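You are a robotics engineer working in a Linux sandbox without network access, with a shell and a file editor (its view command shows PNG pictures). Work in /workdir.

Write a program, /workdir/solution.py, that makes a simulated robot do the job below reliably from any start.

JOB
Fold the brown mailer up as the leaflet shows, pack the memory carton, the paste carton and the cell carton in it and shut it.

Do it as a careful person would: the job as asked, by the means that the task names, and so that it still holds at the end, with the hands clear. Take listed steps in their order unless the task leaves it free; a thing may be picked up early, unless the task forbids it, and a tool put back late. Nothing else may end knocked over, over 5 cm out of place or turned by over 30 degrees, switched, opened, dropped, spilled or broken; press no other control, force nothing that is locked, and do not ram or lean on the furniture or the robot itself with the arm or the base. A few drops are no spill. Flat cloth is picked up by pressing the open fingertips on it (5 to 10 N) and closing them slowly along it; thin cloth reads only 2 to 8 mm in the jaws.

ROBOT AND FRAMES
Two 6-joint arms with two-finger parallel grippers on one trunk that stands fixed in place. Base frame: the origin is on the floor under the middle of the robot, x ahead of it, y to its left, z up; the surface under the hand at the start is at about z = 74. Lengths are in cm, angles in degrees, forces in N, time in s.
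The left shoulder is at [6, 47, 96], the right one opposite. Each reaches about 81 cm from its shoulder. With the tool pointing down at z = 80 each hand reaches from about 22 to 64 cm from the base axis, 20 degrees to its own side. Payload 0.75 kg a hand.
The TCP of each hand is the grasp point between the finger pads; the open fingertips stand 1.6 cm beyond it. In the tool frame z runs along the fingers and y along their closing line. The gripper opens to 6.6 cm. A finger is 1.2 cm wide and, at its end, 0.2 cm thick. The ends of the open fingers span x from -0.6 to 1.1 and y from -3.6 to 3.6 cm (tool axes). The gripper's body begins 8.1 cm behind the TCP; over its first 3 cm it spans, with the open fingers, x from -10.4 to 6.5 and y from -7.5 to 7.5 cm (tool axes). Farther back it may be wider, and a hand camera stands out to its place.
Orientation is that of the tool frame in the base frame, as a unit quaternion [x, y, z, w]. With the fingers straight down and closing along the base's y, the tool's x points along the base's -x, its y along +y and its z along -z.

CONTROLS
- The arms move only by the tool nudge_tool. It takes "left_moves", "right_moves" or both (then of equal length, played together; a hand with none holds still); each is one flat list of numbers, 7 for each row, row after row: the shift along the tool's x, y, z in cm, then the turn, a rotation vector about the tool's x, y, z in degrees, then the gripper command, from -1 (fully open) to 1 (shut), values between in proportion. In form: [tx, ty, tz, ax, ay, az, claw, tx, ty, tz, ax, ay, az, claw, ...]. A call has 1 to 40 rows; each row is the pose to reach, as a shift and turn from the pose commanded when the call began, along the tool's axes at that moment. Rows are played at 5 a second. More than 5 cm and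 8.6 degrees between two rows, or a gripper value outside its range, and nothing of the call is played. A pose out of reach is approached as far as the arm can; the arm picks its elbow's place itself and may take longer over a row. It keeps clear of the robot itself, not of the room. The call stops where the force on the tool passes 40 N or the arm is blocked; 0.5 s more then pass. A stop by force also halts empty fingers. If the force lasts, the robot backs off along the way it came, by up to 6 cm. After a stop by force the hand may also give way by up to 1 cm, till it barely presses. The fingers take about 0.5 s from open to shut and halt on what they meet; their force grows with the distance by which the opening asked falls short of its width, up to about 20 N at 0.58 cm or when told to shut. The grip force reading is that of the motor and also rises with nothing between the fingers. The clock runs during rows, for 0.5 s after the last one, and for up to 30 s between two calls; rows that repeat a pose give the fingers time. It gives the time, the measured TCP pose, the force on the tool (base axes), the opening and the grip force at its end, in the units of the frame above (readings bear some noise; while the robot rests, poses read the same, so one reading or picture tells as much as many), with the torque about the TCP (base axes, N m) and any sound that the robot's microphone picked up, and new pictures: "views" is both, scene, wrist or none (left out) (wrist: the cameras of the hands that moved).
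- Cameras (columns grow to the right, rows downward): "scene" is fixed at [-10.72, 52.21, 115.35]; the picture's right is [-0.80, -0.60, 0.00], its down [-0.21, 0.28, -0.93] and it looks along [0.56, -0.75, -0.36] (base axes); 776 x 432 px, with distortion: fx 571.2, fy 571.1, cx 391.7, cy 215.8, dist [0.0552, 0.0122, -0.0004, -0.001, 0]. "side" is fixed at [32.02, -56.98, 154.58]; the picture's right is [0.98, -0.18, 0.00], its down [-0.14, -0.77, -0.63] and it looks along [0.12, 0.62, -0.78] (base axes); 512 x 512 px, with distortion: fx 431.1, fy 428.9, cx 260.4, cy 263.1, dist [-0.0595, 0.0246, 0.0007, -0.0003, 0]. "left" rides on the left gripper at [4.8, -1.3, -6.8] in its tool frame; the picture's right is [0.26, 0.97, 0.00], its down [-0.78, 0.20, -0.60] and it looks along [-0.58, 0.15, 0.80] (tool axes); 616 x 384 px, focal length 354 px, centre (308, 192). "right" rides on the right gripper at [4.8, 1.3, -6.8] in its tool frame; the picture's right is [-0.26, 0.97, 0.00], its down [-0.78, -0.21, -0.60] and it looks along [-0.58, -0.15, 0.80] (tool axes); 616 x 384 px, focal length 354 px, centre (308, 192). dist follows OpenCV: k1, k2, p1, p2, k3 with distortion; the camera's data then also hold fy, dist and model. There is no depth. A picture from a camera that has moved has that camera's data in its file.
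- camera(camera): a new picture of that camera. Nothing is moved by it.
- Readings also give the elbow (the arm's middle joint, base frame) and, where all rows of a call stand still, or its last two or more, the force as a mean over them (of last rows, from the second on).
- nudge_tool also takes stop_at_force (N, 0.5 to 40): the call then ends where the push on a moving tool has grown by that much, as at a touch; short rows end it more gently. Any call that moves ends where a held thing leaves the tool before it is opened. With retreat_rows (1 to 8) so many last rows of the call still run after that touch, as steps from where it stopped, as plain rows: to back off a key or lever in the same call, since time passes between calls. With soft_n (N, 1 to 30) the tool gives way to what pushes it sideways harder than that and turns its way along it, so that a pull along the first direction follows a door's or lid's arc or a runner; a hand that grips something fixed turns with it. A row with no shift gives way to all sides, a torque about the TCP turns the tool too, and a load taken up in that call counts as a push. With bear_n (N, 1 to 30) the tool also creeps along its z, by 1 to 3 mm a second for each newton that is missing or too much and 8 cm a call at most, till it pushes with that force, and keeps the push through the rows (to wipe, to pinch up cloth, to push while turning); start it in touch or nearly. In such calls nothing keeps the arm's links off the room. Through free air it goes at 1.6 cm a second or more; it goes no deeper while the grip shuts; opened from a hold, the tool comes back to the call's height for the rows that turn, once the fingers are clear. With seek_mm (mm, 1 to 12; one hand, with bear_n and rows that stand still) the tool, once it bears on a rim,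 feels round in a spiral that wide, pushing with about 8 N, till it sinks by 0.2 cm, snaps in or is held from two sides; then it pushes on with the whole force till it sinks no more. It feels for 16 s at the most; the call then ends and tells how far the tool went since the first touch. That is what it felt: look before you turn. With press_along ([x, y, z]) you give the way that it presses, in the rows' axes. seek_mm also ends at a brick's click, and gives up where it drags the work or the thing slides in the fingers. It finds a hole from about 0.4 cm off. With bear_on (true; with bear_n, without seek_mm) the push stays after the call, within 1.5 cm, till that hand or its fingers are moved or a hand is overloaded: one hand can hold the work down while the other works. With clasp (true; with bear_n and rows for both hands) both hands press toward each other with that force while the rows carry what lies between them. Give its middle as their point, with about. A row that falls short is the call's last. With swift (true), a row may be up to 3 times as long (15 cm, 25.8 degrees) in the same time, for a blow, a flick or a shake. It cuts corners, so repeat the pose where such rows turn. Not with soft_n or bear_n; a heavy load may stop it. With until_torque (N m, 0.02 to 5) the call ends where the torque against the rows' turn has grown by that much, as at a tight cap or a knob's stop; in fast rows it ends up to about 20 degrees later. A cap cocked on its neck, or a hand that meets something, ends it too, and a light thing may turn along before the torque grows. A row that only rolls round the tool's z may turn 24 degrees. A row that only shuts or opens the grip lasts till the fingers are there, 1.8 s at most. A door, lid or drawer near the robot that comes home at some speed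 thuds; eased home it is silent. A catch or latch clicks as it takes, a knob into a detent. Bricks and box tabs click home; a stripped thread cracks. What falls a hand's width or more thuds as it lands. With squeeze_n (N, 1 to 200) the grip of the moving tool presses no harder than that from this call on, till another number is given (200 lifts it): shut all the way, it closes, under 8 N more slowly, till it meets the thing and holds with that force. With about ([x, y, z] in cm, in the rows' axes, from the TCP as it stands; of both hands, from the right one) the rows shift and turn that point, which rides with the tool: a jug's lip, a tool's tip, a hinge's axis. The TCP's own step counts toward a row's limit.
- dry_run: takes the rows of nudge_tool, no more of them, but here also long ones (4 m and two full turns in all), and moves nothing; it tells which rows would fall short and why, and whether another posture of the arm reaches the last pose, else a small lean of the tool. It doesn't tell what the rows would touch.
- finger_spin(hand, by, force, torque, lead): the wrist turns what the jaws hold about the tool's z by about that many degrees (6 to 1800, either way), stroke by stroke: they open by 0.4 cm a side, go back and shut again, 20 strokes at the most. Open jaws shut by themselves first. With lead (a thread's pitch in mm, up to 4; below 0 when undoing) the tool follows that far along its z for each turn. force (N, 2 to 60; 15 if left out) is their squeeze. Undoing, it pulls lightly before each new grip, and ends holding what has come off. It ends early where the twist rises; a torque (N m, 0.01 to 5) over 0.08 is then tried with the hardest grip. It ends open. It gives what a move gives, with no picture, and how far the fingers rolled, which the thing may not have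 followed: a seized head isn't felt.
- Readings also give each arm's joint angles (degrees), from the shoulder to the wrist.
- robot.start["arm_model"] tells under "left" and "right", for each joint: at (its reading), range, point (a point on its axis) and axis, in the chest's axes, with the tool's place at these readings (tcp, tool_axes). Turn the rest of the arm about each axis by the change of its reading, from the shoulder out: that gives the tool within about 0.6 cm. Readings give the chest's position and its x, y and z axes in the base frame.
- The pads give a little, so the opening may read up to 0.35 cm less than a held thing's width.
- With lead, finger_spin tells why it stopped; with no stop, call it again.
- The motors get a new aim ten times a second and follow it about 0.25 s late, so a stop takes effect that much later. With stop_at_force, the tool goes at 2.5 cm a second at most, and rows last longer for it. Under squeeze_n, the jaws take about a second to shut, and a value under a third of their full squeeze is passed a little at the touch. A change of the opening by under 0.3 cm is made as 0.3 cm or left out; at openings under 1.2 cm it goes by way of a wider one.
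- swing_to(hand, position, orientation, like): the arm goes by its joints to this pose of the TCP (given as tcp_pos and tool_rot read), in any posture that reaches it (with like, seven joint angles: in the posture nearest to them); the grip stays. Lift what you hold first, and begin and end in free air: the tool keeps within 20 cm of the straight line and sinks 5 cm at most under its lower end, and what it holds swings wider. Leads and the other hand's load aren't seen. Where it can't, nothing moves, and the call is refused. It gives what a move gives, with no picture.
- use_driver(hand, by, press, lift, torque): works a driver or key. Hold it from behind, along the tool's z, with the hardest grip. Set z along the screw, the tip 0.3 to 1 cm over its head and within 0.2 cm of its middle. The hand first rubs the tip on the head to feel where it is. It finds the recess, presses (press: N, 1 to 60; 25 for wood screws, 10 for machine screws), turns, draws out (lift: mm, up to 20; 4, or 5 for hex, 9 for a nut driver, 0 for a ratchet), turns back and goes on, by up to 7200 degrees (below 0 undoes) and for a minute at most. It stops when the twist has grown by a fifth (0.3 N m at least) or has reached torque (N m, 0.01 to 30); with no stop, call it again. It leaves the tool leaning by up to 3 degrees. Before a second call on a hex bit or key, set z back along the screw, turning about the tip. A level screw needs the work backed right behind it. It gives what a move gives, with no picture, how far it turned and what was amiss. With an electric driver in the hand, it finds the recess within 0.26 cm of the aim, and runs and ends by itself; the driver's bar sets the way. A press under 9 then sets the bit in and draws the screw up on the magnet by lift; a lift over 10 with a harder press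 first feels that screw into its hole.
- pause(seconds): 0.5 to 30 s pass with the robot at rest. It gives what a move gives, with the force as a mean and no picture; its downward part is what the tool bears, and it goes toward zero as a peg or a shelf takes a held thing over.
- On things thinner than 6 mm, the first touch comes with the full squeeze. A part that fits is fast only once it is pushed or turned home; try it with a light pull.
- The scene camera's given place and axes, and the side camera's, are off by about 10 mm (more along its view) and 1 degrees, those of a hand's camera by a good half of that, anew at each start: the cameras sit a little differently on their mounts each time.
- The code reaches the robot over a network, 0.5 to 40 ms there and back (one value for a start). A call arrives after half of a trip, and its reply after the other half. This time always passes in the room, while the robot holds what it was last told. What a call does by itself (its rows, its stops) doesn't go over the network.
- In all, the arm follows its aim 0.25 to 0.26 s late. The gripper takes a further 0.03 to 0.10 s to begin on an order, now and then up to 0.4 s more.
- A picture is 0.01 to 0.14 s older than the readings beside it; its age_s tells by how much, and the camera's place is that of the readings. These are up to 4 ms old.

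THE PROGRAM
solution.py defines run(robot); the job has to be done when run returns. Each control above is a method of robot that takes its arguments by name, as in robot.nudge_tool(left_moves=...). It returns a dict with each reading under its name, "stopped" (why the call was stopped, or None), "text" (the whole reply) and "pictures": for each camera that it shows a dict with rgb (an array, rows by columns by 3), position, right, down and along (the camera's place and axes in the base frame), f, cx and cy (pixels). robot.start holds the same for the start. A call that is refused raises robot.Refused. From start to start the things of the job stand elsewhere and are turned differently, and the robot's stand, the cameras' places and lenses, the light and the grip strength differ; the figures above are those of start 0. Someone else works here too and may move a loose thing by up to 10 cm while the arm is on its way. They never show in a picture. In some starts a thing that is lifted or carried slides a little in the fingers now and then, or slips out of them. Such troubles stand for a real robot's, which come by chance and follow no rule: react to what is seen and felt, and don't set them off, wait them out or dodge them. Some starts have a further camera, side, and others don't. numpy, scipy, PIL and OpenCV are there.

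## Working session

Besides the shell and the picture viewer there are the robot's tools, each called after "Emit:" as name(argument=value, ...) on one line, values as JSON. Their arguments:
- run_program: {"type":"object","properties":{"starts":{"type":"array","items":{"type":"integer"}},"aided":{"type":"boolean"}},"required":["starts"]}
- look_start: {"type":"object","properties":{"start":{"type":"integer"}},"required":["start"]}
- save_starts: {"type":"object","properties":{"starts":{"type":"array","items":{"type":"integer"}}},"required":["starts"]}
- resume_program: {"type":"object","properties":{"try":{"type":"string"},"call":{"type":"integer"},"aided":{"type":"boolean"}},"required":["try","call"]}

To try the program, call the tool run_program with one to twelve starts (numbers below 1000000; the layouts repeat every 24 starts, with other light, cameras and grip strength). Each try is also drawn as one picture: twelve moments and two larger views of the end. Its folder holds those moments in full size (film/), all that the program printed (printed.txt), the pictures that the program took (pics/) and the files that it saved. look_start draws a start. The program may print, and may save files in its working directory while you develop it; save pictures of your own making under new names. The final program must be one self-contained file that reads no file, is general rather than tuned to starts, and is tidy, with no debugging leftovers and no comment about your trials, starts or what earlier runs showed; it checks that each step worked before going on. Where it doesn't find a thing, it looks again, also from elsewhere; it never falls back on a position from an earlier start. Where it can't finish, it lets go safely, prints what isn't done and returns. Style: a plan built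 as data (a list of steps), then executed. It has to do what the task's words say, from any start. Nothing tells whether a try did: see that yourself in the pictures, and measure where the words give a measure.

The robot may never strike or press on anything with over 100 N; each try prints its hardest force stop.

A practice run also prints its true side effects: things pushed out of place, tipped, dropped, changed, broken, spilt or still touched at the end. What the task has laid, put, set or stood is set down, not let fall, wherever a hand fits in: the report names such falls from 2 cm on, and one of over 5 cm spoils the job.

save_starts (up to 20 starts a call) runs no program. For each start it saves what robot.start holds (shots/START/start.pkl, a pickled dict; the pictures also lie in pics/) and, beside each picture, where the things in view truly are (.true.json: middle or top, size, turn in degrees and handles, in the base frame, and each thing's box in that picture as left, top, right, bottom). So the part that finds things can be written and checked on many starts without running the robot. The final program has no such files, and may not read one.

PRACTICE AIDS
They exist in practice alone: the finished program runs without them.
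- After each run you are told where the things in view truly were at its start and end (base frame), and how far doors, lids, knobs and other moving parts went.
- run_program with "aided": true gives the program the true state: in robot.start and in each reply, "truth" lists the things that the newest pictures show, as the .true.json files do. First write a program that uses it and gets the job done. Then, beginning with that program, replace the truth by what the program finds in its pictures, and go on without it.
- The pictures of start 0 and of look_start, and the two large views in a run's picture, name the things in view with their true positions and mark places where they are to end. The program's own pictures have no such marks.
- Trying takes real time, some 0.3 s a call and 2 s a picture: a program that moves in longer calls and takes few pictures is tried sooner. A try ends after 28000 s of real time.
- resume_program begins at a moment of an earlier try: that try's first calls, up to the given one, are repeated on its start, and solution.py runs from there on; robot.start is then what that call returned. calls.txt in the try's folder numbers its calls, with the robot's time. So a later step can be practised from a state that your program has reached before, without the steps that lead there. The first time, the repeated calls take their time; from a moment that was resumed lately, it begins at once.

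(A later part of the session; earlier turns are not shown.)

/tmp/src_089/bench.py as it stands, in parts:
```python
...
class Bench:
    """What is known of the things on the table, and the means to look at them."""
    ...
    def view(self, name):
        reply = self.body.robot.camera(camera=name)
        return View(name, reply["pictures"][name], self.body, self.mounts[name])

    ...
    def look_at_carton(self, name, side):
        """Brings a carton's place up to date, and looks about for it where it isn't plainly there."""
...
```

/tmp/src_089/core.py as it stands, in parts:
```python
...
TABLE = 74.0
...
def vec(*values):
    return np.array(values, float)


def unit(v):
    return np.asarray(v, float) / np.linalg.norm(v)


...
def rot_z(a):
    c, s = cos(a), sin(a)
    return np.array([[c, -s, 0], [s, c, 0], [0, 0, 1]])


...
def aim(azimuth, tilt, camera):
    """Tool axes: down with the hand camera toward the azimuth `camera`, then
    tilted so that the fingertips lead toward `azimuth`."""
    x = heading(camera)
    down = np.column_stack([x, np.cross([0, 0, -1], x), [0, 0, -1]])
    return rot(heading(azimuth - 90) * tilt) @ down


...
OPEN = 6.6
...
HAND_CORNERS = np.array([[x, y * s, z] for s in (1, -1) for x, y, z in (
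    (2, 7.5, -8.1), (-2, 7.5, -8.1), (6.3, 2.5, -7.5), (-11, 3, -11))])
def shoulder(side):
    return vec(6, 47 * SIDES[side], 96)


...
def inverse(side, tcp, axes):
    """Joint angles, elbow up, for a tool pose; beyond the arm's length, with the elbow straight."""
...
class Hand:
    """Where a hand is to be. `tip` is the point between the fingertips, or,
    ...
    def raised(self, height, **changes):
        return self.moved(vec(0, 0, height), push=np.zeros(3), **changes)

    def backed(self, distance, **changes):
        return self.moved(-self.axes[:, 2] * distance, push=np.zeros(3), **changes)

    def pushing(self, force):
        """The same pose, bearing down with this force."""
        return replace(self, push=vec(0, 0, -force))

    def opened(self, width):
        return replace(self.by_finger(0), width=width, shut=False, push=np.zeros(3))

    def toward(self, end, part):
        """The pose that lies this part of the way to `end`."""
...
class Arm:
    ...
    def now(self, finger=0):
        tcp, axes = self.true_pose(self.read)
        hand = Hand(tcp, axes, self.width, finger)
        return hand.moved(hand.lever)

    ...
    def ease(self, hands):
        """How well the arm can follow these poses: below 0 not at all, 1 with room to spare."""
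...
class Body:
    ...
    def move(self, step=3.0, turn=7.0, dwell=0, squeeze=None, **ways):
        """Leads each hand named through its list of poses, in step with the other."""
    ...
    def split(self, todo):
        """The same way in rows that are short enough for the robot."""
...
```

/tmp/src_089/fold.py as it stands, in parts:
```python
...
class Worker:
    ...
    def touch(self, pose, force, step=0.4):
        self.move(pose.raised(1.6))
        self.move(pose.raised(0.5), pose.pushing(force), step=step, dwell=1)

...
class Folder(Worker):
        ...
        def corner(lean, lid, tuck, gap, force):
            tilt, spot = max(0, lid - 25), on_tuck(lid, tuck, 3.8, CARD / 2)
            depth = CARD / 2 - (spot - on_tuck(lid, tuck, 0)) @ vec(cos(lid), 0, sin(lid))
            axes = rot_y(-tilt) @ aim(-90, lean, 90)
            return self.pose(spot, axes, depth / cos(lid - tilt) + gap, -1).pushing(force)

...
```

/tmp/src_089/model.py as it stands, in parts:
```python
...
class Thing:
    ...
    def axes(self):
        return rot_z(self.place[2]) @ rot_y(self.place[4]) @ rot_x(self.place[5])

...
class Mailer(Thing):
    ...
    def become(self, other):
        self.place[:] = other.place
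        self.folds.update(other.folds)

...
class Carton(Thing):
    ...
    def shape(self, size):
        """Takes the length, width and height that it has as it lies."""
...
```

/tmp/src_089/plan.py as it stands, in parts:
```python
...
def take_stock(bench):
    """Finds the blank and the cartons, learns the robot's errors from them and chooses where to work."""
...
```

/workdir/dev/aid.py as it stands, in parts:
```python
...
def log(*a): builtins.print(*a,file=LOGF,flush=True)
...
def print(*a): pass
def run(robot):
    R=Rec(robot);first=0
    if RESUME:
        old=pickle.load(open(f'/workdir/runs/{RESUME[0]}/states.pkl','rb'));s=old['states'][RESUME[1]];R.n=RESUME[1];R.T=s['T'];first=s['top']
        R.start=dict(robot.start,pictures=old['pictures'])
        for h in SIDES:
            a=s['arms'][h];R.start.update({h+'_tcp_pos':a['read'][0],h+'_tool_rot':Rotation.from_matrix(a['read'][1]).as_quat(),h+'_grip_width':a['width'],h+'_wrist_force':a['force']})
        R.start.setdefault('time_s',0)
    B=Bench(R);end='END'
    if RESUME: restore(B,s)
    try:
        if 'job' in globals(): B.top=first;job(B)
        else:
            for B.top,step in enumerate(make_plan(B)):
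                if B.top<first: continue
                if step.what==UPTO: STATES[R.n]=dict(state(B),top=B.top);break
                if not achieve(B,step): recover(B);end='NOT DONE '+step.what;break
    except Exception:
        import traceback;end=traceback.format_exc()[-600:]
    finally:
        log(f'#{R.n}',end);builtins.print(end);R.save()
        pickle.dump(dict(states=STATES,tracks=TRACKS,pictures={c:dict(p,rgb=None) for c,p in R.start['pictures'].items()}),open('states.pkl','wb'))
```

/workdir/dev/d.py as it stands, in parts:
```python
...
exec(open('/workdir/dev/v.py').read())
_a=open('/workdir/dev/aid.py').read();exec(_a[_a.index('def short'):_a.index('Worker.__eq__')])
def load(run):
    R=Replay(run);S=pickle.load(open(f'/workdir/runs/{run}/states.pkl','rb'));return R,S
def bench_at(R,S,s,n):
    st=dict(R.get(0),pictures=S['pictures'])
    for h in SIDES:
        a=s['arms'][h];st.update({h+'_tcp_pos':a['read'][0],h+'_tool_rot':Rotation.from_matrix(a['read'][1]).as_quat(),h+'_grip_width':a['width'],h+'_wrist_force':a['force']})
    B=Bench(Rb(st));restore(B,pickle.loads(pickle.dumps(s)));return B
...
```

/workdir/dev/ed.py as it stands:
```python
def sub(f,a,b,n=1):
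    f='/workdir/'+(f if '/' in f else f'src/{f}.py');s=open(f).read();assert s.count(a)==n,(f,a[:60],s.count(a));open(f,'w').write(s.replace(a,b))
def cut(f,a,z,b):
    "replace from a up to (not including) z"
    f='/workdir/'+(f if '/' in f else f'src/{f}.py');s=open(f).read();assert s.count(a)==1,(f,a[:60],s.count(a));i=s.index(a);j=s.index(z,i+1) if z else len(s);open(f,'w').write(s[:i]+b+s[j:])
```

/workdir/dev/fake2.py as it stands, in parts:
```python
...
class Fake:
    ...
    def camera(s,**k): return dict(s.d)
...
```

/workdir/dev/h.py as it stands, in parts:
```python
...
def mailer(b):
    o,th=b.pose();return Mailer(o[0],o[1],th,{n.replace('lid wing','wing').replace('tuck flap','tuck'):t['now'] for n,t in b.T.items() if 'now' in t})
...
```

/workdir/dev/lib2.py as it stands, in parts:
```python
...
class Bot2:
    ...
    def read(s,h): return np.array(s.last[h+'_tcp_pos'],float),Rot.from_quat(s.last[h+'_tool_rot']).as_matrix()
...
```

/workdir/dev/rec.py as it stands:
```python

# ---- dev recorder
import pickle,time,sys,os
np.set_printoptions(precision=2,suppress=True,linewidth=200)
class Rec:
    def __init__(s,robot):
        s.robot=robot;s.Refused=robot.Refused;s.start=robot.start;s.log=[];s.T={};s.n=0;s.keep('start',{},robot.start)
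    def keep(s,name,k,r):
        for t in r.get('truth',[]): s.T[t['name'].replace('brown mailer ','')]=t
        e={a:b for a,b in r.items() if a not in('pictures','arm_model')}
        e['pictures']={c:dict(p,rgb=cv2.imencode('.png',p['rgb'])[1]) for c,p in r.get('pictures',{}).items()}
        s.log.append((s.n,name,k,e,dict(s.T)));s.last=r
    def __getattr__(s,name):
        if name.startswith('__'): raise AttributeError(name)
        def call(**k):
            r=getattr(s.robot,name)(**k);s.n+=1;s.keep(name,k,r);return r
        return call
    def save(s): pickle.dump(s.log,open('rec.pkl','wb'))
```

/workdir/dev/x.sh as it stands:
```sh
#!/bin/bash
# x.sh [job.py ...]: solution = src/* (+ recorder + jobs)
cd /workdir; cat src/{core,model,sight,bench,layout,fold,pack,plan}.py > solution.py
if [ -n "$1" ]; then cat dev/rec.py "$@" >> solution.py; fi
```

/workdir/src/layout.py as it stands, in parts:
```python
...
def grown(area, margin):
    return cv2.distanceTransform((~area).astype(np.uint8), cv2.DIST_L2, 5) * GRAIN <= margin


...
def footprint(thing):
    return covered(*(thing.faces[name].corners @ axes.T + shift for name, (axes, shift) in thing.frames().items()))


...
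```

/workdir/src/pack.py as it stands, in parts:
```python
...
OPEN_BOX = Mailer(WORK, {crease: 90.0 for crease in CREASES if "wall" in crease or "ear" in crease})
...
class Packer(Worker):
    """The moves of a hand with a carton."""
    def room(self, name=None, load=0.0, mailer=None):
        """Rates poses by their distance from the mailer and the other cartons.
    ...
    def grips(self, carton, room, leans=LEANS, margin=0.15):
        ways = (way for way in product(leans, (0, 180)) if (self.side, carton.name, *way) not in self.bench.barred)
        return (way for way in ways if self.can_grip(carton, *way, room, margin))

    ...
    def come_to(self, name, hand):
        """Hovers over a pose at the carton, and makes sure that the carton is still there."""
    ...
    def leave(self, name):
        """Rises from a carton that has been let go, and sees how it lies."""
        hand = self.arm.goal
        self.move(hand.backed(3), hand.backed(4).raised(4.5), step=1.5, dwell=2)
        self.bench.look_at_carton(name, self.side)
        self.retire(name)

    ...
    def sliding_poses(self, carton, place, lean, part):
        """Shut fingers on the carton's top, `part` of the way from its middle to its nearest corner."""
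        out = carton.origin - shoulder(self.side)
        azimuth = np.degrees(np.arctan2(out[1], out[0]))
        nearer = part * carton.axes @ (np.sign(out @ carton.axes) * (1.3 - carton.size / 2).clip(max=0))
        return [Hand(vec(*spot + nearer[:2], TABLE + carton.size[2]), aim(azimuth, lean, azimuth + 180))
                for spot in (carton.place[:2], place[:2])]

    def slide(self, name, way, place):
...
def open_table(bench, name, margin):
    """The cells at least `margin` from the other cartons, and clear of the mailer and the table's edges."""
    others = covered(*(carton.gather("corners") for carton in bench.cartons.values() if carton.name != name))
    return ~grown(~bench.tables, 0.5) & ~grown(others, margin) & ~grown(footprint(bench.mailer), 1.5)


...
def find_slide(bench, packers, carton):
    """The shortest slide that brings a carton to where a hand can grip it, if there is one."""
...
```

```bash
cd /workdir; cat > /tmp/t.py <<'E'
exec(open('/workdir/dev/d.py').read().split("if __name__")[0])
R,S=load('078_start245');n=sorted(S['states'])[1];B=bench_at(R,S,S['states'][n],n)
P=[Packer(B,s) for s in ('right','left')];p=P[1]
c=B.cartons['memory'];c.place[:3]=67.6,6,-106
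print(p.arm.offset,p.arm.shift)
for lean in (46,50,53,56):
  for part in (0,1):
    h=p.sliding_poses(c,vec(56,14,0),lean,part);print(lean,part,h[0].tip,round(p.arm.ease(h),2),round(p.room('memory')(h),2),inverse(p.side,h[0].tcp,h[0].axes).round(),(h[0].tcp+HAND_CORNERS@h[0].axes.T)[:,2].min()-74)
lane=open_table(B,'memory',1)|grown(footprint(c),1)
im=np.dstack([lane*255,B.table*120,B.clutter*200]).astype(np.uint8);im[footprint(c)]=255
cv2.imwrite('/tmp/a.png',cv2.resize(im[::-1,::-1],None,fx=2.3,fy=2.3,interpolation=0))
E
OMP_NUM_THREADS=1 python3 /tmp/t.py; python3 dev/pc.py '089_start329' 3 .7 71 85-88; python3 - <<'E'
import cv2,numpy as np
m=cv2.imread('/tmp/m.png');a=cv2.imread('/tmp/a.png');h,w=m.shape[0]//2,m.shape[1]//3
m[h:,2*w:3*w]=cv2.resize(a,(w,m.shape[0]-h));cv2.imwrite('/tmp/m.png',m)
E
```

```text
[-0.52  0.13 -0.29  2.54  1.46  0.62] [-0.14  0.29 -0.1 ]
46 0 [67.6  6.  75.6] -9.0 2.19 [34. 71. 38. -0. 25. -0.] 3.6125457671483616
46 1 [67.6   8.91 75.6 ] -9.0 4.35 [31. 65. 49.  5. 20. -7.] 3.6125457671483616
50 0 [67.6  6.  75.6] -9.0 2.02 [34. 68. 45. -0. 17.  0.] 2.8607610338648186
50 1 [67.6   8.91 75.6 ] -9.0 4.28 [ 31.  64.  54.   9.  12. -10.] 2.8607610338648186
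53 0 [67.6  6.  75.6] -9.0 1.91 [34. 67. 49. -0. 11.  0.] 2.292690005500347
53 1 [67.6   8.91 75.6 ] -9.0 4.07 [ 31.  64.  57.  17.   7. -18.] 2.292690005500347
56 0 [67.6  6.  75.6] -9.0 1.81 [34. 67. 52. -0.  5.  0.] 1.7227203619790856
56 1 [67.6   8.91 75.6 ] -0.33 3.81 [ 31.  63.  59.  58.   2. -59.] 1.7227203619790856
```

View /tmp/m.png

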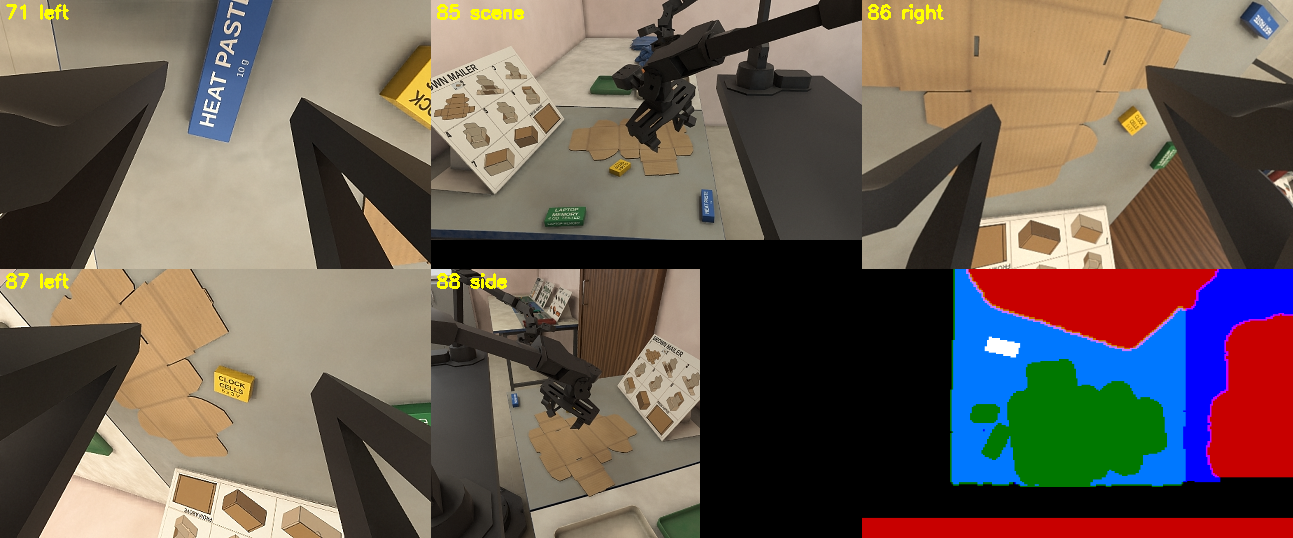

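```bash
cd /workdir; python3 - <<'E'
exec(open('dev/ed.py').read())
sub('pack','''        """Shut fingers on the carton's top, `part` of the way from its middle to its nearest corner."""
''','''        """Shut fingers on the carton's top, `part` of the way from its middle to its nearest corner.
        The hand leans less as it comes nearer to the shoulder."""
''')
sub('pack','''        return [Hand(vec(*spot + nearer[:2], TABLE + carton.size[2]), aim(azimuth, lean, azimuth + 180))
                for spot in (carton.place[:2], place[:2])]
''','''        last = np.clip(lean - 1.3 * (carton.place[:2] - place[:2]) @ unit(out[:2]), 30, lean)
        return [Hand(vec(*spot + nearer[:2], TABLE + carton.size[2]), aim(azimuth, tilt, azimuth + 180))
                for spot, tilt in ((carton.place[:2], lean), (place[:2], last))]
''')
E
cat > /tmp/t.py <<'E'
exec(open('/workdir/dev/d.py').read().split("if __name__")[0])
R,S=load('078_start245');n=sorted(S['states'])[1];B=bench_at(R,S,S['states'][n],n)
P=[Packer(B,s) for s in ('right','left')]
c=B.cartons['memory']
def f(tag):
    t=time.time();m=find_slide(B,P,c);print(tag,c.place[:3],round(np.hypot(*(c.origin-shoulder('left'))[:2]),1),m and (m.func.__self__.side,m.args[1:]),round(time.time()-t,1),end=' ')
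    if m:
        p=m.func.__self__;a,b=p.sliding_poses(c,m.args[2],*m.args[1]);W=[a.toward(b,k) for k in np.linspace(0,1,6)];print(round(p.arm.ease(W),2),[inverse(p.side,h.tcp,h.axes)[3:5].round().tolist() for h in W],end='')
    print()
f('start')
c.place[:3]=67.6,6,-106;f('moved')
for n in ('paste','cell'): B.cartons[n].place[:2]=41,-10
B.mailer.become(OPEN_BOX)
for p in ((67.6,6,-106),(69,5,-106),(70,4,-106),(70,4,-30),(66,0,80),(64,-2,60),(66,-2,0),(70,12,70),(62,4,60)):
    c.place[:3]=p;f('box')
E
OMP_NUM_THREADS=1 python3 /tmp/t.py
```

```text
start [59.92  5.66 72.23] 67.9 ('left', ([30, 0], array([54.5 , 13.5 , 72.23]))) 1.5 0.9 [[-0.0, 40.0], [1.0, 35.0], [1.0, 31.0], [2.0, 27.0], [3.0, 24.0], [5.0, 21.0]]
moved [  67.6    6.  -106. ] 74.0 ('left', ([50, 1], array([  53.,   15., -106.]))) 0.7 0.32 [[9.0, 12.0], [9.0, 11.0], [8.0, 11.0], [7.0, 12.0], [6.0, 14.0], [4.0, 15.0]]
box [  67.6    6.  -106. ] 74.0 ('left', ([50, 1], array([  53.,   12., -106.]))) 1.2 0.37 [[9.0, 12.0], [7.0, 12.0], [4.0, 13.0], [2.0, 14.0], [-0.0, 16.0], [-1.0, 18.0]]
box [  69.    5. -106.] 75.7 None 7.8 
box [  70.    4. -106.] 77.1 None 7.6 
box [ 70.   4. -30.] 77.1 None 8.3 
box [66.  0. 80.] 76.2 ('right', ([50, 1], array([ 59. , -16.5,  80. ]))) 1.5 0.16 [[4.0, 16.0], [9.0, 15.0], [13.0, 16.0], [15.0, 17.0], [16.0, 20.0], [16.0, 22.0]]
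box [64. -2. 60.] 75.9 ('right', ([40, 0.5], array([ 59., -15.,  60.]))) 1.1 0.16 [[0.0, 31.0], [2.0, 28.0], [4.0, 26.0], [6.0, 25.0], [8.0, 24.0], [10.0, 24.0]]
box [66. -2.  0.] 77.5 ('right', ([50, 0.5], array([ 59. , -19.5,   0. ]))) 1.6 0.15 [[-1.0, 16.0], [4.0, 15.0], [10.0, 15.0], [13.0, 17.0], [15.0, 19.0], [16.0, 21.0]]
box [70. 12. 70.] 72.9 ('left', ([46, 1], array([53., 12., 70.]))) 0.9 0.65 [[6.0, 18.0], [3.0, 16.0], [-2.0, 16.0], [-5.0, 16.0], [-9.0, 17.0], [-11.0, 18.0]]
box [62.  4. 60.] 70.6 ('left', ([40, 0], array([51.5, 12. , 60. ]))) 0.9 0.72 [[-0.0, 27.0], [-0.0, 24.0], [-0.0, 22.0], [-0.0, 20.0], [-0.0, 19.0], [-0.0, 18.0]]
```

```bash
cd /workdir; python3 - <<'E'
exec(open('dev/ed.py').read())
sub('pack','''        out = carton.origin - shoulder(self.side)
        azimuth = np.degrees(np.arctan2(out[1], out[0]))
        nearer = part * carton.axes @ (np.sign(out @ carton.axes) * (1.3 - carton.size / 2).clip(max=0))
        last = np.clip(lean - 1.3 * (carton.place[:2] - place[:2]) @ unit(out[:2]), 30, lean)
''','''        out = carton.origin - shoulder(self.side)
        nearer = part * carton.axes @ (np.sign(out @ carton.axes) * (1.3 - carton.size / 2).clip(max=0))
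        azimuth = np.degrees(np.arctan2(*(out + nearer)[1::-1]))
        last = np.clip(lean - 1.3 * (carton.place[:2] - place[:2]) @ unit(out[:2]), 30, lean)
''')
s=open('dev/aid.py').read()
if 'FRESH' not in s:
    s=s.replace("    B=Bench(R);end='END'\n","    if globals().get('FRESH'): R.start=dict(robot.start,pictures={c:robot.camera(camera=c)['pictures'][c] for c in FRESH})\n    B=Bench(R);end='END'\n");open('dev/aid.py','w').write(s)
E
OMP_NUM_THREADS=1 python3 /tmp/t.py | cut -c1-110; cat > /tmp/cfg.py <<'E'
FRESH=("scene","right","left","side");UPTO="bring the mailer to its place"
E
dev/x.sh /tmp/cfg.py dev/aid.py
```

```text
start [59.92  5.66 72.23] 67.9 ('left', ([30, 0], array([54.5 , 13.5 , 72.23]))) 1.4 0.9 [[-0.0, 40.0], [1.0, 
moved [  67.6    6.  -106. ] 74.0 ('left', ([50, 1], array([  53.,   15., -106.]))) 0.7 0.31 [[-0.0, 12.0], [-
box [  67.6    6.  -106. ] 74.0 ('left', ([50, 1], array([  53.,   12., -106.]))) 1.1 0.36 [[-0.0, 12.0], [-2.
box [  69.    5. -106.] 75.7 None 7.4 
box [  70.    4. -106.] 77.1 None 7.6 
box [ 70.   4. -30.] 77.1 None 8.5 
box [66.  0. 80.] 76.2 ('right', ([50, 1], array([ 59., -18.,  80.]))) 2.2 0.16 [[0.0, 16.0], [6.0, 14.0], [11
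box [64. -2. 60.] 75.9 ('right', ([40, 0.5], array([ 59., -15.,  60.]))) 1.2 0.16 [[0.0, 31.0], [2.0, 28.0], [
box [66. -2.  0.] 77.5 ('right', ([50, 0.5], array([ 59. , -19.5,   0. ]))) 2.4 0.15 [[0.0, 16.0], [6.0, 15.0]
box [70. 12. 70.] 72.9 ('left', ([46, 1], array([53., 12., 70.]))) 0.9 0.66 [[-0.0, 18.0], [-4.0, 17.0], [-8.0
box [62.  4. 60.] 70.6 ('left', ([40, 0], array([51.5, 12. , 60. ]))) 1.5 0.72 [[-0.0, 27.0], [-0.0, 24.0], [-
```

Emit:
resume_program(try="089_start317", call=40, aided=true)

```text
start 317: the program ran to its end; ended at 585 s after 305 calls; force stops 0; side effects: none; picture: runs/090_start317/film.png
truly, at the start (base frame, cm): brown mailer middle [40.8, -9.3, 74.1], turned -173.0 degrees; memory carton middle [60.7, 5.8, 74.8], turned -107.0 degrees; brown mailer inside top [40.8, -9.7, 74.3], turned -173.0 degrees; paste carton middle [38.6, 7.6, 74.9], turned -23.0 degrees; cell carton middle [47.5, 10.9, 74.8], turned -94.0 degrees; brown mailer right back ear middle [31.1, -18.7, 74.1], turned to 0.0 degrees (shut 90.0, open 0.0); brown mailer front wall middle [39.8, -1.1, 74.1], turned to 0.0 degrees (shut 90.0, open 0.0); brown mailer right front ear middle [29.1, -2.5, 74.1], turned to -0.0 degrees (shut 90.0, open 0.0); brown mailer right outer wall middle [28.9, -10.8, 74.1], turned to -0.0 degrees (shut 90.0, open 0.0); brown mailer right wall top middle [25.4, -11.2, 74.1], turned to -0.0 degrees (shut 90.0, open 0.0); brown mailer right lid wing middle [32.8, -26.8, 74.1], turned to 0.0 degrees (shut 90.0, open 0.0); brown mailer back wall middle [41.8, -17.5, 74.1], turned to -0.0 degrees (shut 90.0, open 0.0); brown mailer right inner wall middle [22.0, -11.6, 74.1], turned to -0.0 degrees (shut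 90.0, open 0.0); brown mailer lid middle [42.8, -25.6, 74.1], turned to -0.0 degrees (shut 90.0, open 0.0); brown mailer left front ear middle [50.4, 0.1, 74.1], turned to -0.0 degrees (shut 90.0, open 0.0); brown mailer tuck flap middle [43.7, -33.3, 74.1], turned to -0.0 degrees (shut 90.0, open 0.0)
truly, at the end (base frame, cm): brown mailer middle [40.8, -9.3, 74.1], turned -173.0 degrees; memory carton middle [68.5, 6.0, 74.8], turned -107.0 degrees; brown mailer inside top [40.8, -9.7, 74.3], turned -173.0 degrees; paste carton middle [38.6, 7.6, 74.9], turned -23.0 degrees; cell carton middle [47.5, 10.9, 74.8], turned -94.0 degrees; brown mailer tuck flap middle [43.7, -33.3, 74.1], turned to -0.0 degrees (shut 90.0, open 0.0); brown mailer right lid wing middle [32.8, -26.8, 74.1], turned to 0.0 degrees (shut 90.0, open 0.0); brown mailer lid middle [42.8, -25.6, 74.1], turned to -0.0 degrees (shut 90.0, open 0.0); brown mailer front wall middle [39.8, -1.1, 74.1], turned to 0.0 degrees (shut 90.0, open 0.0); brown mailer back wall middle [41.8, -17.5, 74.1], turned to -0.0 degrees (shut 90.0, open 0.0); brown mailer right back ear middle [31.1, -18.7, 74.1], turned to 0.0 degrees (shut 90.0, open 0.0); brown mailer left lid wing middle [52.7, -24.4, 74.1], turned to 0.0 degrees (shut 90.0, open 0.0); brown mailer right front ear middle [29.1, -2.5, 74.1], turned to -0.0 degrees (shut 90.0, open 0.0); brown mailer left front ear middle [50.4, 0.1, 74.1], turned to -0.0 degrees (shut 90.0, open 0.0); brown mailer left back ear middle [52.4, -16.1, 74.1], turned to 0.0 degrees (shut 90.0, open 0.0); brown mailer right outer wall middle [28.9, -10.8, 74.1], turned to -0.0 degrees (shut 90.0, open 0.0)
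truly, parts that move: brown mailer right back ear turns from 90 (shut) to 0 (open) degrees: 0 at the start, 0 to 0 on the way, 0 at the end; brown mailer front wall turns from 90 (shut) to 0 (open) degrees: 0 at the start, 0 to 0 on the way, 0 at the end; brown mailer right front ear turns from 90 (shut) to 0 (open) degrees: -0 at the start, -0 to -0 on the way, -0 at the end; brown mailer right outer wall turns from 90 (shut) to 0 (open) degrees: -0 at the start, -0 to -0 on the way, -0 at the end; brown mailer right wall top turns from 90 (shut) to 0 (open) degrees: -0 at the start, -0 to -0 on the way, -0 at the end; brown mailer right lid wing turns from 90 (shut) to 0 (open) degrees: 0 at the start, 0 to 0 on the way, 0 at the end; brown mailer back wall turns from 90 (shut) to 0 (open) degrees: -0 at the start, -0 to -0 on the way, -0 at the end; brown mailer right inner wall turns from 90 (shut) to 0 (open) degrees: -0 at the start, -0 to -0 on the way, -0 at the end
NOT DONE move the cartons out of the way
```

```bash
cd /workdir; head -30 runs/090*/log.txt | cut -c1-200; python3 dev/d.py 090_start317 25 42 l | cut -c1-200
```

```text
#0 find the things
  #25 memory 0.99 [67.6,5.9,74.1,0.0,0.0,0.0] e[-0.8,-0.1,0.0,0.1] tilt0
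  #25 memory/side 0.48 [66.4,6.3,74.2,0.0,0.0,0.0] e[-2.0,0.3,1.3,0.2] tilt0
  #25 paste 0.99 [37.9,7.6,336.6,0.0,0.0,0.0] e[-0.7,-0.0,0.0,-0.4] tilt0
  #25 paste/side 0.66 [37.8,7.5,333.3,0.0,0.0,0.0] e[-0.8,-0.1,0.4,-3.7] tilt0
  #25 cell 0.99 [46.7,10.8,86.4,0.0,0.0,0.0] e[-0.8,-0.1,0.0,0.4] tilt0
  #25 cell/side 0.59 [45.8,10.9,88.0,0.0,0.0,0.0] e[-1.7,0.0,1.0,2.0] tilt0
#25 move the cartons out of the way
  #28 memory 0.94 [67.6,6.0,74.0,0.0,0.0,0.0] e[-0.8,-0.0,0.0,0.0] tilt0
  #35 memory 0.03 [54.5,15.0,74.1,0.0,0.0,0.0] e[-13.9,9.0,0.0,0.1] tilt0
  #38 memory 0.98 [67.7,5.7,73.3,0.0,0.0,0.0] e[-0.7,-0.3,0.0,-0.7] tilt0
  #38 memory/side 0.55 [66.6,6.3,71.8,0.0,0.0,0.0] e[-1.8,0.3,1.3,-2.2] tilt0
#40 move the cartons out of the way
  #43 memory 0.94 [67.6,6.0,74.0,0.0,0.0,0.0] e[-0.8,-0.0,0.0,-0.0] tilt0
  #50 memory 0.03 [54.5,15.0,73.3,0.0,0.0,0.0] e[-13.9,9.0,0.0,-0.7] tilt0
  #53 memory 0.97 [67.7,5.8,73.3,0.0,0.0,0.0] e[-0.7,-0.2,0.0,-0.7] tilt0
  #53 memory/side 0.54 [66.6,6.3,72.2,0.0,0.0,0.0] e[-1.8,0.3,1.3,-1.8] tilt0
#55 move the cartons out of the way
  #58 memory 0.94 [67.6,6.0,73.9,0.0,0.0,0.0] e[-0.8,-0.0,0.0,-0.1] tilt0
  #65 memory 0.03 [54.5,15.0,73.3,0.0,0.0,0.0] e[-13.9,9.0,0.0,-0.7] tilt0
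  #68 memory 0.97 [67.7,5.7,73.0,0.0,0.0,0.0] e[-0.7,-0.3,0.0,-1.0] tilt0
  #68 memory/side 0.54 [66.6,6.3,72.1,0.0,0.0,0.0] e[-1.8,0.3,1.3,-1.9] tilt0
#70 move the cartons out of the way
  #73 memory 0.94 [67.6,6.0,74.0,0.0,0.0,0.0] e[-0.8,-0.0,0.0,0.0] tilt0
  #80 memory 0.04 [54.5,15.0,73.0,0.0,0.0,0.0] e[-13.9,9.0,0.0,-1.0] tilt0
  #83 memory 0.96 [67.8,5.7,73.1,0.0,0.0,0.0] e[-0.6,-0.3,0.0,-0.9] tilt0
  #83 memory/side 0.55 [66.7,6.3,72.0,0.0,0.0,0.0] e[-1.7,0.3,1.3,-2.0] tilt0
#85 move the cartons out of the way
  #88 memory 0.94 [67.6,6.0,73.9,0.0,0.0,0.0] e[-0.8,-0.0,0.0,-0.1] tilt0
  #95 memory 0.03 [54.5,15.0,73.1,0.0,0.0,0.0] e[-13.9,9.0,0.0,-0.9] tilt0
#26 M40.8,-9.3,-83 |l0 w6.6 [-22.6,1.0,17.2] [-18.6,-3.4,20.0] F[3,3,-2] |r3 w6.6 [27.4,-9.6,24.7] [32.7,-6.0,23.4] F[0,1,-6] 
#27 M40.8,-9.3,-83 |l12 w6.6 [-18.5,29.8,7.5] [-13.4,25.7,7.5] F[-7,-9,3] 
#29 M40.8,-9.3,-83 |l2 w0.0 [-14.8,29.3,3.0] F[-11,-12,5] 
#30 M40.8,-9.3,-83 |l6 w0.0 [-14.7,29.5,1.9] F[-4,-3,14] 
#31 M40.8,-9.3,-83 |l18 w0.0 [-25.9,16.6,0.2] F[7,10,-6] 
#32 M40.8,-9.3,-83 |l3 w0.0 [-25.2,17.5,3.0] F[0,-1,-8] 
#33 M40.8,-9.3,-83 |l1 w6.6 [-27.9,19.8,4.1] [-22.7,15.7,4.1] F[3,2,-7] 
#34 M40.8,-9.3,-83 |l8 w6.6 [-29.0,18.0,12.1] [-23.9,13.8,12.1] F[2,0,-7] 
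#39 M40.8,-9.3,-83 |l5 w6.6 [-22.4,1.7,17.0] [-18.5,-3.0,19.4] F[9,7,-1] 
#40 M40.8,-9.3,-83 |l0 w6.6 [-22.4,1.6,17.0] [-18.5,-3.1,19.4] F[8,8,-2] |r6 w6.6 [18.9,-7.6,19.3] [23.9,-4.0,16.8] F[1,1,4] 
#41 M40.8,-9.3,-83 |l0 w6.6 [-22.4,1.6,17.0] [-18.5,-3.1,19.4] F[7,6,-2] |r3 w6.6 [27.3,-9.7,24.7] [32.7,-6.1,23.4] F[0,1,-6] 
#42 M40.8,-9.3,-83 |l12 w6.6 [-18.6,29.9,7.5] [-13.4,25.8,7.5] F[-8,-10,3] 
```

```bash
cd /workdir; sed -i 's|(1.3 - carton.size / 2).clip(max=0)|(2.1 - carton.size / 2).clip(max=0)|' src/pack.py; OMP_NUM_THREADS=1 python3 /tmp/t.py | head -3 | cut -c1-200; cat > /tmp/cfg.py <<'E'
FRESH=("scene","right","left","side")
def job(B):
    take_stock(B);P=[Packer(B,s) for s in ('right','left')];c=B.cartons['memory']
    for k in range(2):
        m=find_slide(B,P,c);log('slide',m and (m.func.__self__.side,m.args[1:]))
        if not m: break
        m();log(B.body.robot.T['memory carton']['centre'])
        if any(P[1].grips(c,P[1].room('memory'))): break
E
dev/x.sh /tmp/cfg.py dev/aid.py
```

```text
start [59.92  5.66 72.23] 67.9 ('left', ([30, 0.5], array([54.5 , 13.5 , 72.23]))) 1.9 0.97 [[0.0, 39.0], [1.0, 34.0], [1.0, 30.0], [2.0, 27.0], [4.0, 23.0], [5.0, 21.0]]
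moved [  67.6    6.  -106. ] 74.0 ('left', ([53, 1], array([  53.,   15., -106.]))) 0.8 0.14 [[-0.0, 9.0], [-0.0, 9.0], [-0.0, 9.0], [-0.0, 11.0], [-0.0, 13.0], [-0.0, 15.0]]
box [  67.6    6.  -106. ] 74.0 ('left', ([53, 1], array([  53.,   12., -106.]))) 1.5 0.14 [[-0.0, 9.0], [-3.0, 9.0], [-5.0, 9.0], [-7.0, 11.0], [-7.0, 12.0], [-7.0, 14.0]]
```

Emit:
resume_program(try="089_start317", call=40, aided=true)

```text
start 317: the program ran to its end; ended at 172 s after 59 calls; force stops 0; side effects: none; picture: runs/091_start317/film.png
truly, at the start (base frame, cm): brown mailer middle [40.8, -9.3, 74.1], turned -173.0 degrees; memory carton middle [60.7, 5.8, 74.8], turned -107.0 degrees; brown mailer inside top [40.8, -9.7, 74.3], turned -173.0 degrees; paste carton middle [38.6, 7.6, 74.9], turned -23.0 degrees; cell carton middle [47.5, 10.9, 74.8], turned -94.0 degrees; brown mailer right back ear middle [31.1, -18.7, 74.1], turned to 0.0 degrees (shut 90.0, open 0.0); brown mailer front wall middle [39.8, -1.1, 74.1], turned to 0.0 degrees (shut 90.0, open 0.0); brown mailer right front ear middle [29.1, -2.5, 74.1], turned to -0.0 degrees (shut 90.0, open 0.0); brown mailer right outer wall middle [28.9, -10.8, 74.1], turned to -0.0 degrees (shut 90.0, open 0.0); brown mailer right wall top middle [25.4, -11.2, 74.1], turned to -0.0 degrees (shut 90.0, open 0.0); brown mailer right lid wing middle [32.8, -26.8, 74.1], turned to 0.0 degrees (shut 90.0, open 0.0); brown mailer back wall middle [41.8, -17.5, 74.1], turned to -0.0 degrees (shut 90.0, open 0.0); brown mailer right inner wall middle [22.0, -11.6, 74.1], turned to -0.0 degrees (shut 90.0, open 0.0); brown mailer lid middle [42.8, -25.6, 74.1], turned to -0.0 degrees (shut 90.0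, open 0.0); brown mailer left front ear middle [50.4, 0.1, 74.1], turned to -0.0 degrees (shut 90.0, open 0.0); brown mailer tuck flap middle [43.7, -33.3, 74.1], turned to -0.0 degrees (shut 90.0, open 0.0)
truly, at the end (base frame, cm): brown mailer middle [40.8, -9.3, 74.1], turned -173.0 degrees; memory carton middle [68.4, 6.0, 74.8], turned -106.0 degrees; brown mailer inside top [40.8, -9.7, 74.3], turned -173.0 degrees; paste carton middle [38.6, 7.6, 74.9], turned -23.0 degrees; cell carton middle [47.5, 10.9, 74.8], turned -94.0 degrees; brown mailer tuck flap middle [43.7, -33.3, 74.1], turned to -0.0 degrees (shut 90.0, open 0.0); brown mailer right lid wing middle [32.8, -26.8, 74.1], turned to 0.0 degrees (shut 90.0, open 0.0); brown mailer lid middle [42.8, -25.6, 74.1], turned to -0.0 degrees (shut 90.0, open 0.0); brown mailer front wall middle [39.8, -1.1, 74.1], turned to 0.0 degrees (shut 90.0, open 0.0); brown mailer back wall middle [41.8, -17.5, 74.1], turned to -0.0 degrees (shut 90.0, open 0.0); brown mailer right back ear middle [31.1, -18.7, 74.1], turned to 0.0 degrees (shut 90.0, open 0.0); brown mailer left lid wing middle [52.7, -24.4, 74.1], turned to 0.0 degrees (shut 90.0, open 0.0); brown mailer right front ear middle [29.1, -2.5, 74.1], turned to -0.0 degrees (shut 90.0, open 0.0); brown mailer left front ear middle [50.4, 0.1, 74.1], turned to -0.0 degrees (shut 90.0, open 0.0); brown mailer left back ear middle [52.4, -16.1, 74.1], turned to 0.0 degrees (shut 90.0, open 0.0); brown mailer right outer wall middle [28.9, -10.8, 74.1], turned to -0.0 degrees (shut 90.0, open 0.0)
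truly, parts that move: brown mailer right back ear turns from 90 (shut) to 0 (open) degrees: 0 at the start, 0 to 0 on the way, 0 at the end; brown mailer front wall turns from 90 (shut) to 0 (open) degrees: 0 at the start, 0 to 0 on the way, 0 at the end; brown mailer right front ear turns from 90 (shut) to 0 (open) degrees: -0 at the start, -0 to -0 on the way, -0 at the end; brown mailer right outer wall turns from 90 (shut) to 0 (open) degrees: -0 at the start, -0 to -0 on the way, -0 at the end; brown mailer right wall top turns from 90 (shut) to 0 (open) degrees: -0 at the start, -0 to -0 on the way, -0 at the end; brown mailer right lid wing turns from 90 (shut) to 0 (open) degrees: 0 at the start, 0 to 0 on the way, 0 at the end; brown mailer back wall turns from 90 (shut) to 0 (open) degrees: -0 at the start, -0 to -0 on the way, -0 at the end; brown mailer right inner wall turns from 90 (shut) to 0 (open) degrees: -0 at the start, -0 to -0 on the way, -0 at the end
END
```

```bash
cd /workdir; tail -n +8 runs/091*/log.txt | cut -c1-200; python3 dev/d.py 091_start317 28 50 l | cut -c1-200
```

```text
  #28 memory 0.93 [67.6,6.0,74.1,0.0,0.0,0.0] e[-0.8,-0.0,0.0,0.1] tilt0
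  #35 memory 0.33 [54.5,15.0,74.1,0.0,0.0,0.0] e[-13.9,9.0,0.0,0.1] tilt0
  #38 memory 0.98 [67.7,5.8,73.7,0.0,0.0,0.0] e[-0.7,-0.2,0.0,-0.3] tilt0
  #38 memory/side 0.54 [66.6,6.3,72.4,0.0,0.0,0.0] e[-1.8,0.3,1.3,-1.6] tilt0
[68.4, 6.0, 74.8]
slide ('left', ([53, 1], array([54.5 , 15.  , 73.66])))
  #43 memory 0.92 [67.6,6.0,74.3,0.0,0.0,0.0] e[-0.8,-0.0,0.0,0.3] tilt0
  #50 memory 0.33 [54.5,15.0,73.7,0.0,0.0,0.0] e[-13.9,9.0,0.0,-0.3] tilt0
  #53 memory 0.99 [67.7,5.8,73.5,0.0,0.0,0.0] e[-0.7,-0.2,0.0,-0.5] tilt0
  #53 memory/side 0.54 [66.6,6.3,72.6,0.0,0.0,0.0] e[-1.8,0.3,1.3,-1.4] tilt0
[68.4, 6.0, 74.8]
#55 ENDTraceback (most recent call last):
  File "/workdir/dev/d.py", line 28, in <module>
    if __name__=='__main__' and len(sys.argv)>3 and sys.argv[0].endswith('d.py'): details(sys.argv[1],int(sys.argv[2]),int(sys.argv[3]),*sys.argv[4:])
                                                                                  ~~~~~~~^^^^^^^^^^^^^^^^^^^^^^^^^^^^^^^^^^^^^^^^^^^^^^^^^^^^^^^^^^^^^
  File "/workdir/dev/d.py", line 17, in details
    R,S=load(run);tr=[t for t in S['tracks'] if 'creases' in t and 'brown mailer' in t['F']];t=min(tr,key=lambda t:abs(t['n']-a));B=bench_at(R,S,t['state'],a)
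                                                                                               ~~~^^^^^^^^^^^^^^^^^^^^^^^^^^^^^^^
ValueError: min() iterable argument is empty
```

```bash
cd /workdir; cat > /tmp/cfg.py <<'E'
FRESH=("scene","right","left","side")
def job(B):
    take_stock(B);P=Packer(B,'left');c=B.cartons['memory'];A=P.arm;R=B.body.robot;place=vec(54.5,15,74)
    def show(tag,cams=('scene',)):
        for k in cams: B.view(k)
        t=R.T['memory carton'];log(tag,R.n,'tip',(A.now().tip-(0,0,74)).round(2),'F',A.force.round(),t['centre'],t['yaw'],t['tilt'],R.last.get('left_joint angles'))
    for way,N,side in (((53,1),6,2.5),((53,1),14,2.5)):
        P.come_to('memory',P.sliding_poses(c,place,*way)[0].opened(OPEN));start,end=P.sliding_poses(c,place,*way);log('want',start.tip)
        P.touch(start,N);show('touch',('scene','left'))
        push=side*unit(end.tip-start.tip)-(0,0,N)
        P.move(replace(start,push=push),dwell=1);show('push')
        for k in (0.03,0.1,0.25):
            P.move(replace(start.toward(end,k),push=push),step=0.3,dwell=1);show(k,('scene','left') if k==0.1 else ('scene',))
        h=A.goal;P.move(h.pushing(N),h.raised(1.5));P.move(h.raised(2.5).opened(OPEN));P.leave('memory')
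E
dev/x.sh /tmp/cfg.py dev/aid.py
```

```text
(no output)
```

Emit:
resume_program(try="089_start317", call=40, aided=true)

```text
start 317: the program ran to its end; ended at 171 s after 73 calls; force stops 0; side effects: none; picture: runs/092_start317/film.png
truly, at the start (base frame, cm): brown mailer middle [40.8, -9.3, 74.1], turned -173.0 degrees; memory carton middle [60.7, 5.8, 74.8], turned -107.0 degrees; brown mailer inside top [40.8, -9.7, 74.3], turned -173.0 degrees; paste carton middle [38.6, 7.6, 74.9], turned -23.0 degrees; cell carton middle [47.5, 10.9, 74.8], turned -94.0 degrees; brown mailer right back ear middle [31.1, -18.7, 74.1], turned to 0.0 degrees (shut 90.0, open 0.0); brown mailer front wall middle [39.8, -1.1, 74.1], turned to 0.0 degrees (shut 90.0, open 0.0); brown mailer right front ear middle [29.1, -2.5, 74.1], turned to -0.0 degrees (shut 90.0, open 0.0); brown mailer right outer wall middle [28.9, -10.8, 74.1], turned to -0.0 degrees (shut 90.0, open 0.0); brown mailer right wall top middle [25.4, -11.2, 74.1], turned to -0.0 degrees (shut 90.0, open 0.0); brown mailer right lid wing middle [32.8, -26.8, 74.1], turned to 0.0 degrees (shut 90.0, open 0.0); brown mailer back wall middle [41.8, -17.5, 74.1], turned to -0.0 degrees (shut 90.0, open 0.0); brown mailer right inner wall middle [22.0, -11.6, 74.1], turned to -0.0 degrees (shut 90.0, open 0.0); brown mailer lid middle [42.8, -25.6, 74.1], turned to -0.0 degrees (shut 90.0, open 0.0); brown mailer left front ear middle [50.4, 0.1, 74.1], turned to -0.0 degrees (shut 90.0, open 0.0); brown mailer tuck flap middle [43.7, -33.3, 74.1], turned to -0.0 degrees (shut 90.0, open 0.0)
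truly, at the end (base frame, cm): brown mailer middle [40.8, -9.3, 74.1], turned -173.0 degrees; memory carton middle [68.8, 5.7, 74.8], turned -110.0 degrees; brown mailer inside top [40.8, -9.7, 74.3], turned -173.0 degrees; paste carton middle [38.6, 7.6, 74.9], turned -23.0 degrees; cell carton middle [47.5, 10.9, 74.8], turned -94.0 degrees; brown mailer tuck flap middle [43.7, -33.3, 74.1], turned to -0.0 degrees (shut 90.0, open 0.0); brown mailer right lid wing middle [32.8, -26.8, 74.1], turned to 0.0 degrees (shut 90.0, open 0.0); brown mailer lid middle [42.8, -25.6, 74.1], turned to -0.0 degrees (shut 90.0, open 0.0); brown mailer front wall middle [39.8, -1.1, 74.1], turned to 0.0 degrees (shut 90.0, open 0.0); brown mailer back wall middle [41.8, -17.5, 74.1], turned to -0.0 degrees (shut 90.0, open 0.0); brown mailer right back ear middle [31.1, -18.7, 74.1], turned to 0.0 degrees (shut 90.0, open 0.0); brown mailer right front ear middle [29.1, -2.5, 74.1], turned to -0.0 degrees (shut 90.0, open 0.0); brown mailer left lid wing middle [52.7, -24.4, 74.1], turned to 0.0 degrees (shut 90.0, open 0.0); brown mailer left front ear middle [50.4, 0.1, 74.1], turned to -0.0 degrees (shut 90.0, open 0.0); brown mailer left back ear middle [52.4, -16.1, 74.1], turned to 0.0 degrees (shut 90.0, open 0.0); brown mailer right outer wall middle [28.9, -10.8, 74.1], turned to -0.0 degrees (shut 90.0, open 0.0)
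truly, parts that move: brown mailer right back ear turns from 90 (shut) to 0 (open) degrees: 0 at the start, 0 to 0 on the way, 0 at the end; brown mailer front wall turns from 90 (shut) to 0 (open) degrees: 0 at the start, 0 to 0 on the way, 0 at the end; brown mailer right front ear turns from 90 (shut) to 0 (open) degrees: -0 at the start, -0 to -0 on the way, -0 at the end; brown mailer right outer wall turns from 90 (shut) to 0 (open) degrees: -0 at the start, -0 to -0 on the way, -0 at the end; brown mailer right wall top turns from 90 (shut) to 0 (open) degrees: -0 at the start, -0 to -0 on the way, -0 at the end; brown mailer right lid wing turns from 90 (shut) to 0 (open) degrees: 0 at the start, 0 to 0 on the way, 0 at the end; brown mailer back wall turns from 90 (shut) to 0 (open) degrees: -0 at the start, -0 to -0 on the way, -0 at the end; brown mailer right inner wall turns from 90 (shut) to 0 (open) degrees: -0 at the start, -0 to -0 on the way, -0 at the end
END
```

```bash
cd /workdir; tail -n +7 runs/092*/log.txt | cut -c1-200; python3 - <<'E'
import pickle,cv2,numpy as np
L=pickle.load(open('/workdir/runs/092_start317/rec.pkl','rb'));S=[];H=[]
for n,name,k,e,T in L:
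    if n>29 and name=='camera':
        for c,p in e['pictures'].items():
            i=cv2.imdecode(p['rgb'],1)[:,:,::-1].copy()
            if c=='scene': S.append(cv2.putText(cv2.resize(i[230:330,170:300],(312,240),interpolation=2),str(n),(5,18),0,.6,(0,255,255),2))
            if c=='left': H.append(cv2.putText(cv2.resize(i[0:300,110:500],(312,240)),str(n),(5,18),0,.6,(0,255,255),2))
cv2.imwrite('/tmp/m.png',np.vstack([np.hstack(S[:4]),np.hstack((H+H)[:4])]))
E
```

```text
  #28 memory 0.93 [67.6,6.0,74.2,0.0,0.0,0.0] e[-0.8,0.0,0.0,0.2] tilt0
want [68.13  7.92 75.6 ]
touch 32 tip [68.19  8.14  1.97] F [-5.  5. 14.] [68.4, 6.0, 74.8] -106.0 0 None
push 34 tip [68.21  8.11  1.91] F [ 3. -1. 14.] [68.4, 6.0, 74.8] -106.0 0 None
0.03 36 tip [67.63  8.37  1.96] F [11. -8.  2.] [68.4, 6.0, 74.8] -106.0 0 None
0.1 39 tip [66.44  9.24  1.34] F [ 4. -3.  4.] [68.5, 6.0, 74.8] -107.0 0 None
0.25 41 tip [64.17 10.65  0.36] F [ 14. -10.  -6.] [68.5, 5.9, 74.8] -107.0 0 None
  #45 memory 0.92 [67.7,5.9,73.5,0.0,0.0,0.0] e[-0.8,0.0,0.0,0.5] tilt0
  #50 memory 0.92 [67.7,5.9,73.6,0.0,0.0,0.0] e[-0.8,0.0,0.0,0.6] tilt0
want [68.3   7.84 75.6 ]
touch 54 tip [68.16  8.18  1.91] F [-4.  2. 24.] [68.5, 5.9, 74.8] -107.0 0 None
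push 56 tip [68.09  8.12  1.86] F [ 1. -1. 24.] [68.5, 5.9, 74.8] -107.0 0 None
0.03 58 tip [67.54  8.42  1.88] F [ 9. -7. 12.] [68.5, 5.9, 74.8] -107.0 0 None
0.1 61 tip [66.17  9.42  0.42] F [13. -8.  5.] [68.8, 5.7, 74.8] -110.0 0 None
0.25 63 tip [64.07 10.71  0.35] F [ 14. -10.   4.] [68.8, 5.7, 74.8] -110.0 0 None
  #67 memory 0.92 [68.0,5.7,70.0,0.0,0.0,0.0] e[-0.8,0.0,0.0,0.0] tilt0
#69 END
```

View /tmp/m.png

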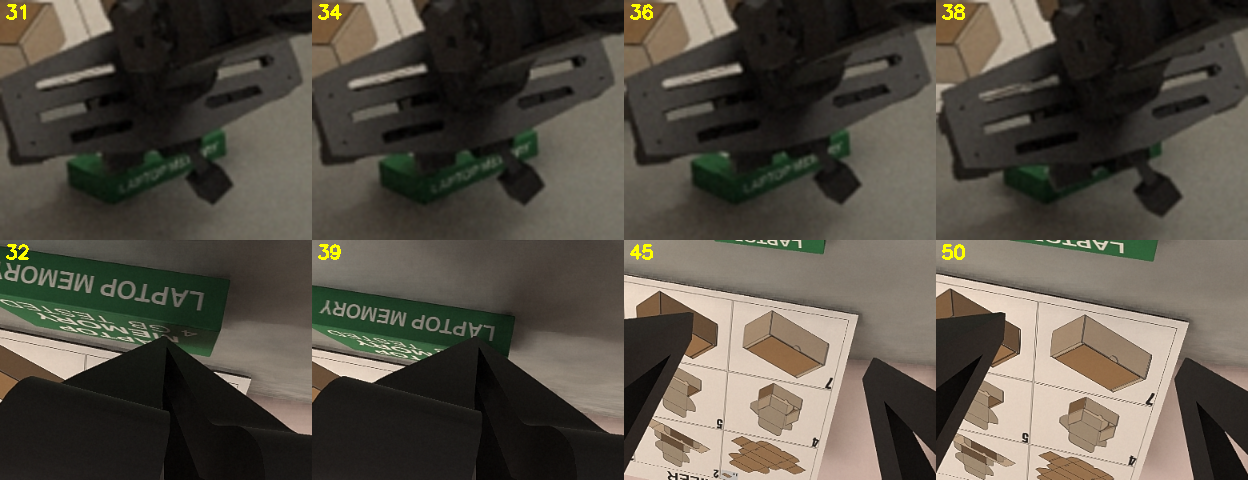

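```bash
cd /workdir; cat > /tmp/cfg.py <<'E'
FRESH=("scene","right","left","side")
def job(B):
    take_stock(B);P=Packer(B,'left');c=B.cartons['memory'];A=P.arm;R=B.body.robot;place=vec(54.5,15,74)
    def show(tag,cams=('scene',)):
        for k in cams: B.view(k)
        t=R.T['memory carton'];log(tag,R.n,'tip',(A.now().tip-(0,0,74)).round(2),'F',A.force.round(),t['centre'],t['yaw'],t['tilt'])
    for way,roll in (((52,1),90),((52,1),125),((52,1),45),((44,1),0)):
      try:
        N=7
        f=lambda:[replace(h,axes=h.axes@rot_z(roll)) for h in P.sliding_poses(c,place,*way)]
        log('try',way,roll,A.ease(f()))
        P.come_to('memory',f()[0].opened(OPEN));start,end=f()
        P.touch(start,N)
        push=2.5*unit(end.tip-start.tip)-(0,0,N)
        P.move(replace(start,push=push),replace(start.toward(end,0.06),push=push),step=1,dwell=1)
        h=A.goal;P.move(h.pushing(N),h.raised(1.5));show('after');P.move(h.raised(2.5).opened(OPEN));P.move(A.goal.backed(3).raised(3));B.look_at_carton('memory','left')
      except Failed as e: log(e)
E
dev/x.sh /tmp/cfg.py dev/aid.py
```

```text
(no output)
```

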